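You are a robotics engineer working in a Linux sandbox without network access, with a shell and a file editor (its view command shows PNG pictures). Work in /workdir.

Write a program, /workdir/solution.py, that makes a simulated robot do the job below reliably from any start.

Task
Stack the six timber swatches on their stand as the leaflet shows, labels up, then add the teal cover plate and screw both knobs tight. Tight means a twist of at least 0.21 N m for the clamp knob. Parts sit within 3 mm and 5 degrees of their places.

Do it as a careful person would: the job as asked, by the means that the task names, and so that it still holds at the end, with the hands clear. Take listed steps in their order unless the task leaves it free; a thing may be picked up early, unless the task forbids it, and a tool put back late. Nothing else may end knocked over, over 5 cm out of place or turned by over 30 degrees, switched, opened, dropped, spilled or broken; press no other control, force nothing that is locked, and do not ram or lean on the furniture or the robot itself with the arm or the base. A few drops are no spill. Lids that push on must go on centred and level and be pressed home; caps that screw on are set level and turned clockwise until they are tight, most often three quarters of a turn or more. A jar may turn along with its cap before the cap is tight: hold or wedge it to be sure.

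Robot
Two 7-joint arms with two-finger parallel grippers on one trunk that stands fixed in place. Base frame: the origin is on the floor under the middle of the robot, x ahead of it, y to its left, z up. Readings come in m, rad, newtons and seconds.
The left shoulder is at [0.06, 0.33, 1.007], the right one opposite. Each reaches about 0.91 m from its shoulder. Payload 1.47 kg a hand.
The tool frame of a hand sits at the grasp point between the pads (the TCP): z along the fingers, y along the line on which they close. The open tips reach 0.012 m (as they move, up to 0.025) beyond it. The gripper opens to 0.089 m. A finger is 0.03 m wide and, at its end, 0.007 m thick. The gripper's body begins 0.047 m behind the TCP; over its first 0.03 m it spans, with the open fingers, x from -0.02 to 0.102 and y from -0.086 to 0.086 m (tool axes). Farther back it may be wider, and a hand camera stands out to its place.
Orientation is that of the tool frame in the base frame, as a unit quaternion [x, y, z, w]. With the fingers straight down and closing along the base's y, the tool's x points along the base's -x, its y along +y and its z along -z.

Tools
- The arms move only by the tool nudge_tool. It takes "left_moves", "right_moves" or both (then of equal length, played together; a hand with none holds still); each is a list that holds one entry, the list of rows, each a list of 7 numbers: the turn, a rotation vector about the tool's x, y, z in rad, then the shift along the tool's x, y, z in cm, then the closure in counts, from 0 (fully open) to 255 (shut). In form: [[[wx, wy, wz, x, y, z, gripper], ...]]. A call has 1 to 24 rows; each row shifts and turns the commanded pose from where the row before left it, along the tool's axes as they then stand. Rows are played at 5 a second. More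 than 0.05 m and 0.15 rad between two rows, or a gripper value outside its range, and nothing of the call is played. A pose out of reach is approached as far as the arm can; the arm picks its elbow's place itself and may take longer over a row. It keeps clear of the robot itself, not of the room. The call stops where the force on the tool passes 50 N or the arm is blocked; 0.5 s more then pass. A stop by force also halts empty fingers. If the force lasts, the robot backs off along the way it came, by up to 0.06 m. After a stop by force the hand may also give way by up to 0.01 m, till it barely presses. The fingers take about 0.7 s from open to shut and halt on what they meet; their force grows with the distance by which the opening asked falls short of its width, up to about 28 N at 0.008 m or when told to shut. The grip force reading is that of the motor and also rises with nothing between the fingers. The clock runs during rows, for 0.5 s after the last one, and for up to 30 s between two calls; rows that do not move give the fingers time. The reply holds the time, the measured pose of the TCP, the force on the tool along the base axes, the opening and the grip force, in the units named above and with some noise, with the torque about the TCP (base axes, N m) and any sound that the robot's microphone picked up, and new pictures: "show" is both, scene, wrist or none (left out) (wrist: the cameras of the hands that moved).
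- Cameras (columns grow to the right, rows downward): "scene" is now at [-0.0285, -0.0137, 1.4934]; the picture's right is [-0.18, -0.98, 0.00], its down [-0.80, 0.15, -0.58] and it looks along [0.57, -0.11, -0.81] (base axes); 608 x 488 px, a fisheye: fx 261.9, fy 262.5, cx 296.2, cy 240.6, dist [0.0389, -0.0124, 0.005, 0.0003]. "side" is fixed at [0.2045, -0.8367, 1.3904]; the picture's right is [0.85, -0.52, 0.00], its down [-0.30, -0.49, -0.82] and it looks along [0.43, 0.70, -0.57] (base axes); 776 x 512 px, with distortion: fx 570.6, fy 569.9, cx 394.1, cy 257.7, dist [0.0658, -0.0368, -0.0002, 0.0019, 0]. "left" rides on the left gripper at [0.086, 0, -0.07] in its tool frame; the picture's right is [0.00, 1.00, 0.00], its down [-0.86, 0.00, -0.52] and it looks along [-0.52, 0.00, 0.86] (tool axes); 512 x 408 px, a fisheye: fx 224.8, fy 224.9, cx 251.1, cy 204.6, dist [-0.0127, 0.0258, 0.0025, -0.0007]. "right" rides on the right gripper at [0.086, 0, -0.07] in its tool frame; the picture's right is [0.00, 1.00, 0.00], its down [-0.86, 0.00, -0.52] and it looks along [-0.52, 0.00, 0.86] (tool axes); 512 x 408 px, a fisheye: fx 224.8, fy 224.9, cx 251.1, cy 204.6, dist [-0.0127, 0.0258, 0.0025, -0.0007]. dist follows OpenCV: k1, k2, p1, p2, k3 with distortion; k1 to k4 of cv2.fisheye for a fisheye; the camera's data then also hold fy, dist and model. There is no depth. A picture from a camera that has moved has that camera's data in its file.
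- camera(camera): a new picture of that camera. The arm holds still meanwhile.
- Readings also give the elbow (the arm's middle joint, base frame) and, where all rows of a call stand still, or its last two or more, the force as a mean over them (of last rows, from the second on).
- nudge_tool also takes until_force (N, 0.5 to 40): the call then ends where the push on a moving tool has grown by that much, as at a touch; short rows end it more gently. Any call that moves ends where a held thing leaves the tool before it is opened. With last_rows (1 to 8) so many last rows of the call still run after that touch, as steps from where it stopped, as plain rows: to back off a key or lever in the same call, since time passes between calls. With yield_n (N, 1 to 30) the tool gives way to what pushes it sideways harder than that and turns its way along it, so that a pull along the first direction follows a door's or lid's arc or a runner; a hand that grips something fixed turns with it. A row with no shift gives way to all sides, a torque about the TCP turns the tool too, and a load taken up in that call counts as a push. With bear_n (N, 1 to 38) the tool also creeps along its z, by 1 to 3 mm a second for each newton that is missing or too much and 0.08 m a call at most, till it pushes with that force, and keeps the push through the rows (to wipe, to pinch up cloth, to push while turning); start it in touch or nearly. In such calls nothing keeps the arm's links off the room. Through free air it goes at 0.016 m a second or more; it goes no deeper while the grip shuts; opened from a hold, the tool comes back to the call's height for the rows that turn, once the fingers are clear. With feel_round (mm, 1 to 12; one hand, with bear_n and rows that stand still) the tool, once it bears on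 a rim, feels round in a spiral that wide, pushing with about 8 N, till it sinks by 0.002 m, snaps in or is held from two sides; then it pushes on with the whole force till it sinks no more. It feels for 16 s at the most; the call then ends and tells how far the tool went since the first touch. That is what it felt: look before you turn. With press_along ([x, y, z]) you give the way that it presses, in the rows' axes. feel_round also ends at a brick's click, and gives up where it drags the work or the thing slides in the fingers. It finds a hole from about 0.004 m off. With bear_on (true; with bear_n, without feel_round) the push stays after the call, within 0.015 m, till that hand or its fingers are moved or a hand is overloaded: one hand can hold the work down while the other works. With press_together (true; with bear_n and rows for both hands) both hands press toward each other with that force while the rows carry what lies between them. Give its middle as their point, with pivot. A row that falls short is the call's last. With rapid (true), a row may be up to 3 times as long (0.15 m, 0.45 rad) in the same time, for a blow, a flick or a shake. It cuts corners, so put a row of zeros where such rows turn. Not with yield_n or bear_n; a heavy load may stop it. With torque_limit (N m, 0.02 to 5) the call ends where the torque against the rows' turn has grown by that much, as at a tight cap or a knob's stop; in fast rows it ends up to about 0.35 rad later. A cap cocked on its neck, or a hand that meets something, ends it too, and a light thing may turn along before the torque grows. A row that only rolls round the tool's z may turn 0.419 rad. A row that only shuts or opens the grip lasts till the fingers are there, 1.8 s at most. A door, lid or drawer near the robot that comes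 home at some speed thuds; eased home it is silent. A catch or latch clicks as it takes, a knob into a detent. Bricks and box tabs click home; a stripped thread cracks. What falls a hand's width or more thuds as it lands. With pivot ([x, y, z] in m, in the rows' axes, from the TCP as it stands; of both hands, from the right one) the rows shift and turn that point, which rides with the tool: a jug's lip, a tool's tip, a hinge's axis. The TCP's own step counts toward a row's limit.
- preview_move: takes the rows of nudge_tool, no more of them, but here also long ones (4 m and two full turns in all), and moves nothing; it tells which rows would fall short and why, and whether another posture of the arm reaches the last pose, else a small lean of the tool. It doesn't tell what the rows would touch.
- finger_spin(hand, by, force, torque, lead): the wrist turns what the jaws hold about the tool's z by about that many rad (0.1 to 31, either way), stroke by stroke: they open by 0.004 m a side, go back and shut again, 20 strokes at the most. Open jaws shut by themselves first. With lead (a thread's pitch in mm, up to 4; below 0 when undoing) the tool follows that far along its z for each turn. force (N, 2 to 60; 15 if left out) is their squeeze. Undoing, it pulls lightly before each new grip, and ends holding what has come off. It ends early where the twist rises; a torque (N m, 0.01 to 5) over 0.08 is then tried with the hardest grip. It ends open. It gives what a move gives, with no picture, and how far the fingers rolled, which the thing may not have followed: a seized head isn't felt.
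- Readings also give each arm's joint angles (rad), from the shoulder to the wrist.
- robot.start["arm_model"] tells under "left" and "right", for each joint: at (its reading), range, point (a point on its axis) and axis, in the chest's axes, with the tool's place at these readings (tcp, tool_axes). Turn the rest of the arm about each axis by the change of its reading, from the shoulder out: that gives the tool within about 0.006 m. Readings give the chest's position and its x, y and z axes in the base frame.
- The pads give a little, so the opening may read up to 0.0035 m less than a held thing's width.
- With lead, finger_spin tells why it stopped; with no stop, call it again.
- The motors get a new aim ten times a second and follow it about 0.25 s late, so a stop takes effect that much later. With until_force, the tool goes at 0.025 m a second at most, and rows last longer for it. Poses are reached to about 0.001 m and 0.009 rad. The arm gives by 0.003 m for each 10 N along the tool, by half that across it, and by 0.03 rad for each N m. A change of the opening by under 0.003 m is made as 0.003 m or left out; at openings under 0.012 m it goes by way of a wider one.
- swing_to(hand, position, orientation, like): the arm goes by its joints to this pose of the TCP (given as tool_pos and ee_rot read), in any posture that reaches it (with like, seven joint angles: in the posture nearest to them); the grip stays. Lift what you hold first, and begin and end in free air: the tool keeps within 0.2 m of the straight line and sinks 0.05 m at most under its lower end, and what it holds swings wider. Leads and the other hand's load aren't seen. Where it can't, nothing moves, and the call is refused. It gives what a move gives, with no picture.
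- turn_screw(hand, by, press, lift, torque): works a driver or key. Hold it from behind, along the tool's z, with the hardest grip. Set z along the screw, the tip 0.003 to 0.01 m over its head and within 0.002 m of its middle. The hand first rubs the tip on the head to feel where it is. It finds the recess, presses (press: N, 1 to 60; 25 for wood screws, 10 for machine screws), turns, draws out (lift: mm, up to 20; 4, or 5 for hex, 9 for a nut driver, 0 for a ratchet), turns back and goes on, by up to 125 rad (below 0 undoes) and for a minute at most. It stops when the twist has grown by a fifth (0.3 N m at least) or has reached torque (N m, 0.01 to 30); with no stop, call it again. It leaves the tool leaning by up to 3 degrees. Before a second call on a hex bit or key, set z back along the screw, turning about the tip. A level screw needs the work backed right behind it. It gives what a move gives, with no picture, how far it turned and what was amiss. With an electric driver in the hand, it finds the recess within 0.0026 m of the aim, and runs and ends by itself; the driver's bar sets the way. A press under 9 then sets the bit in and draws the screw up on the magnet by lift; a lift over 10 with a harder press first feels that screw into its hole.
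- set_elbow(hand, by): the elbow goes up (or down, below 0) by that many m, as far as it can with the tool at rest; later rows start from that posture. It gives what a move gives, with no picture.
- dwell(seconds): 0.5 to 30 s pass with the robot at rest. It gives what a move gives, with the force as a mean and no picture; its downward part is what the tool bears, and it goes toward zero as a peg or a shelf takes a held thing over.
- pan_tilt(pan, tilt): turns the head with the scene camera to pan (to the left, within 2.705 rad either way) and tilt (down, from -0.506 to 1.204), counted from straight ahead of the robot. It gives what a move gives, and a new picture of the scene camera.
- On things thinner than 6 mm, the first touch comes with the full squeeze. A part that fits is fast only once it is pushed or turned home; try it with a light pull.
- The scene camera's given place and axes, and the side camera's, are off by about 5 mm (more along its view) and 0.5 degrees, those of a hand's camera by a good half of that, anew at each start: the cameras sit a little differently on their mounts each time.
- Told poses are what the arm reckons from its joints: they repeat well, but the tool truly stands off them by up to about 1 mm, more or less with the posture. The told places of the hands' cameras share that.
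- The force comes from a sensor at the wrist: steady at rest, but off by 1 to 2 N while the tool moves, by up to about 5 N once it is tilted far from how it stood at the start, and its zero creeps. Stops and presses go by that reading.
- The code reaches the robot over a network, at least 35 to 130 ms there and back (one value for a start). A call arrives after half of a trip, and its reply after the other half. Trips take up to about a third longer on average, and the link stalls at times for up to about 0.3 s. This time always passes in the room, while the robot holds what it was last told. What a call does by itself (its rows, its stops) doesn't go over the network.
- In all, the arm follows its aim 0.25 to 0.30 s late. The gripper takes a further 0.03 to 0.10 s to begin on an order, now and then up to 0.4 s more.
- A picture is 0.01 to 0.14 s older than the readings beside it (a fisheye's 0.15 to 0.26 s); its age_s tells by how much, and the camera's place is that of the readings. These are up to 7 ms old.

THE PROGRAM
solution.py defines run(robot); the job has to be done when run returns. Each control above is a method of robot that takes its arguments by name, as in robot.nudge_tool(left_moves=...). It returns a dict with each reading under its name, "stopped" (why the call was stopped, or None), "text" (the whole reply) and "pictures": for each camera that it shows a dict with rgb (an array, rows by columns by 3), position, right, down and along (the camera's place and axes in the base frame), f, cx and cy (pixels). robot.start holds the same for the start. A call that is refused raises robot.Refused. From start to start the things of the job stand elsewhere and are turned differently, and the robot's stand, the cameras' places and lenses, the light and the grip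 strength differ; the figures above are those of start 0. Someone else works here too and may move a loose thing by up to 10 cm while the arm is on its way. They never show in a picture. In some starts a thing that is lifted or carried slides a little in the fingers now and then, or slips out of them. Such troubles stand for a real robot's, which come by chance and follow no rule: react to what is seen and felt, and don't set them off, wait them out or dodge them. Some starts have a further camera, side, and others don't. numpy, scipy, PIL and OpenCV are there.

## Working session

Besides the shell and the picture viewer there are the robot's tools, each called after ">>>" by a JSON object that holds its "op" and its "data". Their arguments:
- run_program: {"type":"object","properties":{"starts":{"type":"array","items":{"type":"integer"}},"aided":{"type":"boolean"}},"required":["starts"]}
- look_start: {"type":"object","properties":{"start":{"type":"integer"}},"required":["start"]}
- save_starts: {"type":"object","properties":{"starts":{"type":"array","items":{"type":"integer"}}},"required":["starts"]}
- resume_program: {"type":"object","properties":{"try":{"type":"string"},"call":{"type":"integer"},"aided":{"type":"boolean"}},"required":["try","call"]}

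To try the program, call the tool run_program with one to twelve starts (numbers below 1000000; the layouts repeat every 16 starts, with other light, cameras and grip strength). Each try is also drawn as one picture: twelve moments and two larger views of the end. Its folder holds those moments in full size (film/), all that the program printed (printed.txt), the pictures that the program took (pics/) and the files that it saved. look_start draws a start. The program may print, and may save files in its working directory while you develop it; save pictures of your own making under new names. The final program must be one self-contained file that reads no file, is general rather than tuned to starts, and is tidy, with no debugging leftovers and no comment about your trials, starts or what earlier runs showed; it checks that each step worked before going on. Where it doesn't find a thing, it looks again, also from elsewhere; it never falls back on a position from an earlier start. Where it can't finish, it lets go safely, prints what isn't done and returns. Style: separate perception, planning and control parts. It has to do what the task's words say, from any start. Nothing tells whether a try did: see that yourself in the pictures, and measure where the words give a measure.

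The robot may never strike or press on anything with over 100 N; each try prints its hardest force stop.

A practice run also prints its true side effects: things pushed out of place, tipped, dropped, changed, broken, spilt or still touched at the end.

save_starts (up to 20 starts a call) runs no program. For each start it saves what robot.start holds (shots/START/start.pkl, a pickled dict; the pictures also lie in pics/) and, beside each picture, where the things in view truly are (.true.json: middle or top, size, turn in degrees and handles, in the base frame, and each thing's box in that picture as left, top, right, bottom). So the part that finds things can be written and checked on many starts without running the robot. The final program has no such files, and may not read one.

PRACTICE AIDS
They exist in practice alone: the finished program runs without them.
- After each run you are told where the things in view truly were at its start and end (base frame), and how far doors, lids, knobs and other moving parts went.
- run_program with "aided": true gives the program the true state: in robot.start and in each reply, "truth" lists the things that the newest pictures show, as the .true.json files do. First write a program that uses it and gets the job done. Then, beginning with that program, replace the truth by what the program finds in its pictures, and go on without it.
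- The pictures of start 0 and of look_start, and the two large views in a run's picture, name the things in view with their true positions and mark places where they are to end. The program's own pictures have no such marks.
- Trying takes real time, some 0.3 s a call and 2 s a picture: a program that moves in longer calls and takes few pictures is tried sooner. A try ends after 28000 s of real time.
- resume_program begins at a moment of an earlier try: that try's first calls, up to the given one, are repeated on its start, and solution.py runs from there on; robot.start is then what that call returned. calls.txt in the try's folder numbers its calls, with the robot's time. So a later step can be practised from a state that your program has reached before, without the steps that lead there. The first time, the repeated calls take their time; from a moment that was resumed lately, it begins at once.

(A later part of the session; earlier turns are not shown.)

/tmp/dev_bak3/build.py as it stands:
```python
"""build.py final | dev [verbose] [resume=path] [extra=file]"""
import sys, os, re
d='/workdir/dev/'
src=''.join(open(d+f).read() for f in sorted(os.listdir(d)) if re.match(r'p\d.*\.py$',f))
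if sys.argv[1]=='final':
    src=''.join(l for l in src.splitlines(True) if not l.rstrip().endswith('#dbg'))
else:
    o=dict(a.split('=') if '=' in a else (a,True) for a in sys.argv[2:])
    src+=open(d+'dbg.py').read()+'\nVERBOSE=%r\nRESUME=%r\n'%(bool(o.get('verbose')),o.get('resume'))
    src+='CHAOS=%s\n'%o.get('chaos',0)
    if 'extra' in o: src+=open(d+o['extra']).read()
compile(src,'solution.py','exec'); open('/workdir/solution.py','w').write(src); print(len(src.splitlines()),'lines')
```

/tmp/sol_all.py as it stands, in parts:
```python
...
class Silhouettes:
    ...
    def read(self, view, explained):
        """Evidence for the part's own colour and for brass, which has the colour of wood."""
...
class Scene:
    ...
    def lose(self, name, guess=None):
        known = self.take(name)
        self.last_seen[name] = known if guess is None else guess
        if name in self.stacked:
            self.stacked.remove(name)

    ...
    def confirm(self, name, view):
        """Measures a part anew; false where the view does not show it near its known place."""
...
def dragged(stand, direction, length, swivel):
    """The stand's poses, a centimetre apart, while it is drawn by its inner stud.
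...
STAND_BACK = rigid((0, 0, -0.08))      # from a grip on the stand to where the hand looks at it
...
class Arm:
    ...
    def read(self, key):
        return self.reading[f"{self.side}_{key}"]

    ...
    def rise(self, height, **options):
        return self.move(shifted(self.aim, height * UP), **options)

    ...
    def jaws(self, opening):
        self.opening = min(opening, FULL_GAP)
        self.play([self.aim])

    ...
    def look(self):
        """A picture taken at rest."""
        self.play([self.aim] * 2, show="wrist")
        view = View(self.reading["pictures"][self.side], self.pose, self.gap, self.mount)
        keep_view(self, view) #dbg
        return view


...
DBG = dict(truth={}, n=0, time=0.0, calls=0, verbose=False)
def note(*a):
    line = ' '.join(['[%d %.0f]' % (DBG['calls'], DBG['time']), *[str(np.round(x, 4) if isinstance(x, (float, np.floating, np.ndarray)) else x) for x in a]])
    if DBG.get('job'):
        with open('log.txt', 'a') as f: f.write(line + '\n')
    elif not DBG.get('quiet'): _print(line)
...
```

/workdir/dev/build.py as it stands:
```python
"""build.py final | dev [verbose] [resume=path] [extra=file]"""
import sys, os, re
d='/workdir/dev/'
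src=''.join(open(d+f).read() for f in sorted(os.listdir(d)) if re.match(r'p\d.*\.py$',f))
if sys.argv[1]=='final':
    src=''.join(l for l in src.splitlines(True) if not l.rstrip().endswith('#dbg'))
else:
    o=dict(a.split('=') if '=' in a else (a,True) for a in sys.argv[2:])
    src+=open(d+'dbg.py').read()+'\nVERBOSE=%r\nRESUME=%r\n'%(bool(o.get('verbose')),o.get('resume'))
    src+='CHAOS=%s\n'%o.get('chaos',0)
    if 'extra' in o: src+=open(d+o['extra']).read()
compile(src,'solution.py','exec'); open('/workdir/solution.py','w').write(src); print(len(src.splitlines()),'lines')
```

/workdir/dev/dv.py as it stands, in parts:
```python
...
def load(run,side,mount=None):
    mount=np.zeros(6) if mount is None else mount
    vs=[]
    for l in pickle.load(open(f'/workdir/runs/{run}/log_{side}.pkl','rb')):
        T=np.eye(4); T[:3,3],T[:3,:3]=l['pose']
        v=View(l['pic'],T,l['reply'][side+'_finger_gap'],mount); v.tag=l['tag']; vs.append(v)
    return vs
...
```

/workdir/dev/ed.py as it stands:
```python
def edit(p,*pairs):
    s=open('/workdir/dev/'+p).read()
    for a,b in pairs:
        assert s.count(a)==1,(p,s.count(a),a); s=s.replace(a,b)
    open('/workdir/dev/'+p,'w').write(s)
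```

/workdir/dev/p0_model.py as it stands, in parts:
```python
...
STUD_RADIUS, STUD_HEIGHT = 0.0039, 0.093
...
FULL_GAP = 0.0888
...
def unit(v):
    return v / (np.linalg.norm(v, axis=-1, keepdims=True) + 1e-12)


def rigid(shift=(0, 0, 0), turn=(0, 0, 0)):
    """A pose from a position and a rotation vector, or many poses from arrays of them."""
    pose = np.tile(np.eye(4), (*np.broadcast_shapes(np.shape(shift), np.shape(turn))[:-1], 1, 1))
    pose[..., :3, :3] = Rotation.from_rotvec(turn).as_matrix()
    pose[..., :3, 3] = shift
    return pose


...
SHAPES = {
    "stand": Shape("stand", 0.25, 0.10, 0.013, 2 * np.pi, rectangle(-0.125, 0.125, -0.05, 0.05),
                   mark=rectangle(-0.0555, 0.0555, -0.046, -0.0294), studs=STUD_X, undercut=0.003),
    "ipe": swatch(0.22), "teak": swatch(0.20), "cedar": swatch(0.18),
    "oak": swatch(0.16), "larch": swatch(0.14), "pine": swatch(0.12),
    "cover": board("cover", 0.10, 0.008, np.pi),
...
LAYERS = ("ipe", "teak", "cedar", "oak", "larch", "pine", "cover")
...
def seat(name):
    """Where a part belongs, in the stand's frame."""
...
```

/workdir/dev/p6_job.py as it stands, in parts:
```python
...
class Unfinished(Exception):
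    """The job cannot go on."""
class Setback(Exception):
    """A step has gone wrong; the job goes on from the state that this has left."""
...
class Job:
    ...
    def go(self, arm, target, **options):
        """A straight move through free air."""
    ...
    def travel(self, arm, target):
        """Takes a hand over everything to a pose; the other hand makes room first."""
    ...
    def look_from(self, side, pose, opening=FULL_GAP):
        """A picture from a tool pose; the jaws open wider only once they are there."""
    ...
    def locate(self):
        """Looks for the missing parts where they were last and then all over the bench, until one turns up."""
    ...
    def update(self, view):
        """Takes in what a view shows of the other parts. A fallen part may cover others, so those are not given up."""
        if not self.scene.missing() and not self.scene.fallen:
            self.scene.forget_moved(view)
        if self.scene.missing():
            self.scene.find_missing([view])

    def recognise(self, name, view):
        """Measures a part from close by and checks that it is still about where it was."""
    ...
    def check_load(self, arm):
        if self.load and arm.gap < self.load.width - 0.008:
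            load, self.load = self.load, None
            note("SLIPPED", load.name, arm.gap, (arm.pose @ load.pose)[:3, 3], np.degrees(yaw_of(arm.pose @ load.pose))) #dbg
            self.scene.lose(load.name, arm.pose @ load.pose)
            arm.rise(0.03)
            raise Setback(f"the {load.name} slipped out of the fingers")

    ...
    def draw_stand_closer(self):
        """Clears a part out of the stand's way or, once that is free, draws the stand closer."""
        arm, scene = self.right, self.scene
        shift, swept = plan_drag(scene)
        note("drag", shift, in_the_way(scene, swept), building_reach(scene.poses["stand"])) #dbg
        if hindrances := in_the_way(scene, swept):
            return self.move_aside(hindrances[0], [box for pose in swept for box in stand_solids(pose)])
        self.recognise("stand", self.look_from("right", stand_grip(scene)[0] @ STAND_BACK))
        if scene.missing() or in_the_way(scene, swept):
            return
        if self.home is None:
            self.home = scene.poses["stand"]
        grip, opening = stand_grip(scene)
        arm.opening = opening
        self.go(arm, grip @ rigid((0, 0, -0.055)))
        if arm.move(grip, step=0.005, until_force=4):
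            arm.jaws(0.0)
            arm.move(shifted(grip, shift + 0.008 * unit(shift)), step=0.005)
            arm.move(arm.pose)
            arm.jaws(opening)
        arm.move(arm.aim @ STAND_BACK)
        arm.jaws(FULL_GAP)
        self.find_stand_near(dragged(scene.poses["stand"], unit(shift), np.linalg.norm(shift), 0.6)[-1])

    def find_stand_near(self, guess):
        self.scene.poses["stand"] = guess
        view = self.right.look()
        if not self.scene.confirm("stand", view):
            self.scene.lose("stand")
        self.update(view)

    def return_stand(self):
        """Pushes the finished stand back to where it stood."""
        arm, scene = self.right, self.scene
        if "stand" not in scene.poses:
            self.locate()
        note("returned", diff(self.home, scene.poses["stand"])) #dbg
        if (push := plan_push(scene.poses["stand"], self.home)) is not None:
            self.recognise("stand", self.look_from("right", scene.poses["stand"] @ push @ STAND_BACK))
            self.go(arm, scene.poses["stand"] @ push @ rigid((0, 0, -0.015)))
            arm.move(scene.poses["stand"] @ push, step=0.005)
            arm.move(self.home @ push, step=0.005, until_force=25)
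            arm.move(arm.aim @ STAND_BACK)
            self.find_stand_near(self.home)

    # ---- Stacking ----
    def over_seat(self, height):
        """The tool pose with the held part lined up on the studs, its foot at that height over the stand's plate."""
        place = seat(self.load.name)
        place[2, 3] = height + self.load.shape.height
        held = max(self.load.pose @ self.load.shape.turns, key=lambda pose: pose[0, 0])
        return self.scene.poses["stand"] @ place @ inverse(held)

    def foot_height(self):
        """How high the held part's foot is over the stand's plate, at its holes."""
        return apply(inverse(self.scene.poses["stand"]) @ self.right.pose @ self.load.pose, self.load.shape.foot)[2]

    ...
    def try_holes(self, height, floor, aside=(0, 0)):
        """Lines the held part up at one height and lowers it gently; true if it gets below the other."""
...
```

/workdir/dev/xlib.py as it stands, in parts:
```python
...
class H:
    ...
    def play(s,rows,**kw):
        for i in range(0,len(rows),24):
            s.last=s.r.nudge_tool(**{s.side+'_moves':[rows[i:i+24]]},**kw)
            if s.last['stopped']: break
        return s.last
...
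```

>>> {"op": "run_program", "data": {"starts": [207,210,211,216,217], "aided": true}}

```text
start 207: the program ran to its end; ended at 1423 s after 676 calls; force stops 0; side effects: none; picture: runs/023_start207/film.png
truly, at the start (base frame, m): swatch stand middle [0.761, -0.128, 0.793], turned -96.0 degrees; ipe swatch middle [0.666, -0.398, 0.746], turned -7.0 degrees; teak swatch middle [0.68, 0.085, 0.746], turned -6.0 degrees; cedar swatch middle [0.747, -0.53, 0.746], turned 0.0 degrees; oak swatch middle [0.708, 0.289, 0.746], turned -3.0 degrees; larch swatch middle [0.653, 0.163, 0.746], turned 0.0 degrees; pine swatch middle [0.711, -0.298, 0.746], turned -1.0 degrees; cover plate middle [0.572, -0.108, 0.744], turned -88.0 degrees; clamp knob middle [0.642, -0.13, 0.748], turned -62.0 degrees; clamp knob middle [0.648, -0.215, 0.748], turned -78.0 degrees
truly, at the end (base frame, m): swatch stand middle [0.754, -0.115, 0.793], turned -98.0 degrees; ipe swatch middle [0.755, -0.113, 0.759], turned -98.0 degrees; teak swatch middle [0.756, -0.104, 0.771], turned -97.0 degrees; cedar swatch middle [0.758, -0.094, 0.783], turned -98.0 degrees; oak swatch middle [0.758, -0.084, 0.795], turned -98.0 degrees; larch swatch middle [0.761, -0.074, 0.807], turned -98.0 degrees; pine swatch middle [0.762, -0.063, 0.819], turned -98.0 degrees; cover plate middle [0.762, -0.053, 0.829], turned -98.0 degrees; clamp knob middle [0.767, -0.026, 0.841], turned 106.0 degrees; clamp knob middle [0.759, -0.081, 0.841], turned 136.0 degrees
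The first knob took a twist of 0.29 N m.
The second knob took a twist of 0.30 N m.
Setback: the stand is not where it was.
The stack is built and both knobs are tight.

start 210: the program ran to its end; ended at 1304 s after 585 calls; force stops 0; side effects: none; picture: runs/023_start210/film.png
truly, at the start (base frame, m): swatch stand middle [0.776, -0.113, 0.793], turned -75.0 degrees; ipe swatch middle [0.753, -0.405, 0.746], turned -2.0 degrees; teak swatch middle [0.666, 0.093, 0.746], turned 5.0 degrees; cedar swatch middle [0.649, -0.518, 0.746], turned 6.0 degrees; oak swatch middle [0.752, 0.295, 0.746], turned -26.0 degrees; larch swatch middle [0.741, 0.183, 0.746], turned 7.0 degrees; pine swatch middle [0.678, -0.313, 0.746], turned 7.0 degrees; cover plate middle [0.581, -0.054, 0.744], turned -91.0 degrees; clamp knob middle [0.647, -0.153, 0.748], turned -78.0 degrees; clamp knob middle [0.61, -0.235, 0.748], turned -92.0 degrees
truly, at the end (base frame, m): swatch stand middle [0.763, -0.086, 0.793], turned -75.0 degrees; ipe swatch middle [0.763, -0.084, 0.759], turned -75.0 degrees; teak swatch middle [0.76, -0.074, 0.771], turned -75.0 degrees; cedar swatch middle [0.757, -0.065, 0.783], turned -75.0 degrees; oak swatch middle [0.754, -0.056, 0.795], turned -75.0 degrees; larch swatch middle [0.752, -0.046, 0.807], turned -75.0 degrees; pine swatch middle [0.749, -0.036, 0.819], turned -75.0 degrees; cover plate middle [0.746, -0.027, 0.829], turned 105.0 degrees; clamp knob middle [0.739, 0.001, 0.841], turned -136.0 degrees; clamp knob middle [0.754, -0.053, 0.841], turned 126.0 degrees
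Setback: the fingers missed the cover.
Setback: the cover slipped out of the fingers.
Setback: the teak slipped out of the fingers.
Setback: the teak is not where it was.
The first knob took a twist of 0.29 N m.
The second knob took a twist of 0.30 N m.
The stack is built and both knobs are tight.

start 211: the program ran to its end; ended at 1309 s after 614 calls; force stops 0; side effects: none; picture: runs/023_start211/film.png
truly, at the start (base frame, m): swatch stand middle [0.751, -0.092, 0.793], turned -92.0 degrees; ipe swatch middle [0.753, -0.4, 0.746], turned -1.0 degrees; teak swatch middle [0.718, 0.084, 0.746], turned -2.0 degrees; cedar swatch middle [0.742, -0.528, 0.746], turned 1.0 degrees; oak swatch middle [0.635, 0.283, 0.746], turned 23.0 degrees; larch swatch middle [0.73, 0.18, 0.746], turned -7.0 degrees; pine swatch middle [0.73, -0.29, 0.746], turned 29.0 degrees; cover plate middle [0.611, -0.016, 0.744], turned -78.0 degrees; clamp knob middle [0.652, -0.162, 0.748], turned -58.0 degrees; clamp knob middle [0.549, -0.114, 0.748], turned -99.0 degrees
truly, at the end (base frame, m): swatch stand middle [0.742, -0.104, 0.793], turned -92.0 degrees; ipe swatch middle [0.742, -0.101, 0.759], turned -92.0 degrees; teak swatch middle [0.742, -0.091, 0.771], turned -92.0 degrees; cedar swatch middle [0.743, -0.081, 0.783], turned -92.0 degrees; oak swatch middle [0.743, -0.071, 0.795], turned -92.0 degrees; larch swatch middle [0.744, -0.061, 0.807], turned -92.0 degrees; pine swatch middle [0.744, -0.052, 0.819], turned -92.0 degrees; cover plate middle [0.745, -0.042, 0.828], turned -93.0 degrees; clamp knob middle [0.746, -0.014, 0.841], turned 143.0 degrees; clamp knob middle [0.743, -0.07, 0.841], turned 78.0 degrees
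Setback: the fingers missed the teak.
Setback: the larch slipped out of the fingers.
Setback: the cover slipped out of the fingers.
The first knob took a twist of 0.29 N m.
The second knob took a twist of 0.29 N m.
The stack is built and both knobs are tight.

start 216: the program ran to its end; ended at 1205 s after 533 calls; force stops 0; side effects: none; picture: runs/023_start216/film.png
truly, at the start (base frame, m): swatch stand middle [0.733, -0.104, 0.793], turned -90.0 degrees; ipe swatch middle [0.72, -0.383, 0.746], turned -1.0 degrees; teak swatch middle [0.67, 0.096, 0.746], turned -7.0 degrees; cedar swatch middle [0.633, -0.494, 0.746], turned -3.0 degrees; oak swatch middle [0.783, 0.277, 0.746], turned 8.0 degrees; larch swatch middle [0.729, 0.175, 0.746], turned -2.0 degrees; pine swatch middle [0.644, -0.295, 0.746], turned -1.0 degrees; cover plate middle [0.605, -0.045, 0.744], turned -83.0 degrees; clamp knob middle [0.604, -0.137, 0.748], turned -118.0 degrees; clamp knob middle [0.565, -0.201, 0.748], turned -99.0 degrees
truly, at the end (base frame, m): swatch stand middle [0.725, -0.104, 0.793], turned -90.0 degrees; ipe swatch middle [0.725, -0.101, 0.759], turned -90.0 degrees; teak swatch middle [0.726, -0.092, 0.771], turned -90.0 degrees; cedar swatch middle [0.725, -0.082, 0.783], turned -90.0 degrees; oak swatch middle [0.725, -0.072, 0.795], turned -90.0 degrees; larch swatch middle [0.724, -0.063, 0.807], turned -90.0 degrees; pine swatch middle [0.724, -0.052, 0.819], turned -90.0 degrees; cover plate middle [0.724, -0.043, 0.829], turned -90.0 degrees; clamp knob middle [0.725, -0.07, 0.841], turned -39.0 degrees; clamp knob middle [0.725, -0.014, 0.841], turned 118.0 degrees
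Setback: the fingers missed the teak.
The first knob took a twist of 0.28 N m.
The second knob took a twist of 0.21 N m.
The second knob took a twist of 0.29 N m.
The stack is built and both knobs are tight.

start 217: the program ran to its end; ended at 1286 s after 576 calls; force stops 0; side effects: none; picture: runs/023_start217/film.png
truly, at the start (base frame, m): swatch stand middle [0.748, -0.13, 0.793], turned -82.0 degrees; ipe swatch middle [0.723, -0.397, 0.746], turned -5.0 degrees; teak swatch middle [0.67, 0.093, 0.746], turned 8.0 degrees; cedar swatch middle [0.682, -0.508, 0.746], turned 17.0 degrees; oak swatch middle [0.769, 0.288, 0.746], turned 33.0 degrees; larch swatch middle [0.738, 0.18, 0.746], turned 0.0 degrees; pine swatch middle [0.739, -0.311, 0.746], turned -1.0 degrees; cover plate middle [0.59, -0.053, 0.744], turned -88.0 degrees; clamp knob middle [0.59, -0.16, 0.748], turned -112.0 degrees; clamp knob middle [0.622, -0.228, 0.748], turned -78.0 degrees
truly, at the end (base frame, m): swatch stand middle [0.72, -0.131, 0.793], turned -75.0 degrees; ipe swatch middle [0.72, -0.13, 0.759], turned -74.0 degrees; teak swatch middle [0.717, -0.121, 0.771], turned -74.0 degrees; cedar swatch middle [0.713, -0.111, 0.783], turned -75.0 degrees; oak swatch middle [0.711, -0.101, 0.795], turned -75.0 degrees; larch swatch middle [0.708, -0.092, 0.807], turned -75.0 degrees; pine swatch middle [0.706, -0.082, 0.819], turned -75.0 degrees; cover plate middle [0.703, -0.072, 0.829], turned 105.0 degrees; clamp knob middle [0.696, -0.045, 0.841], turned 38.0 degrees; clamp knob middle [0.711, -0.099, 0.841], turned 163.0 degrees
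Setback: the fingers missed the teak.
Setback: the oak slipped out of the fingers.
Setback: the larch slipped out of the fingers.
The first knob took a twist of 0.29 N m.
The second knob took a twist of 0.31 N m.
Setback: the stand is not where it was.
Setback: the stand is not where it was.
Setback: the stand is not where it was.
The stack is built and both knobs are tight.
```

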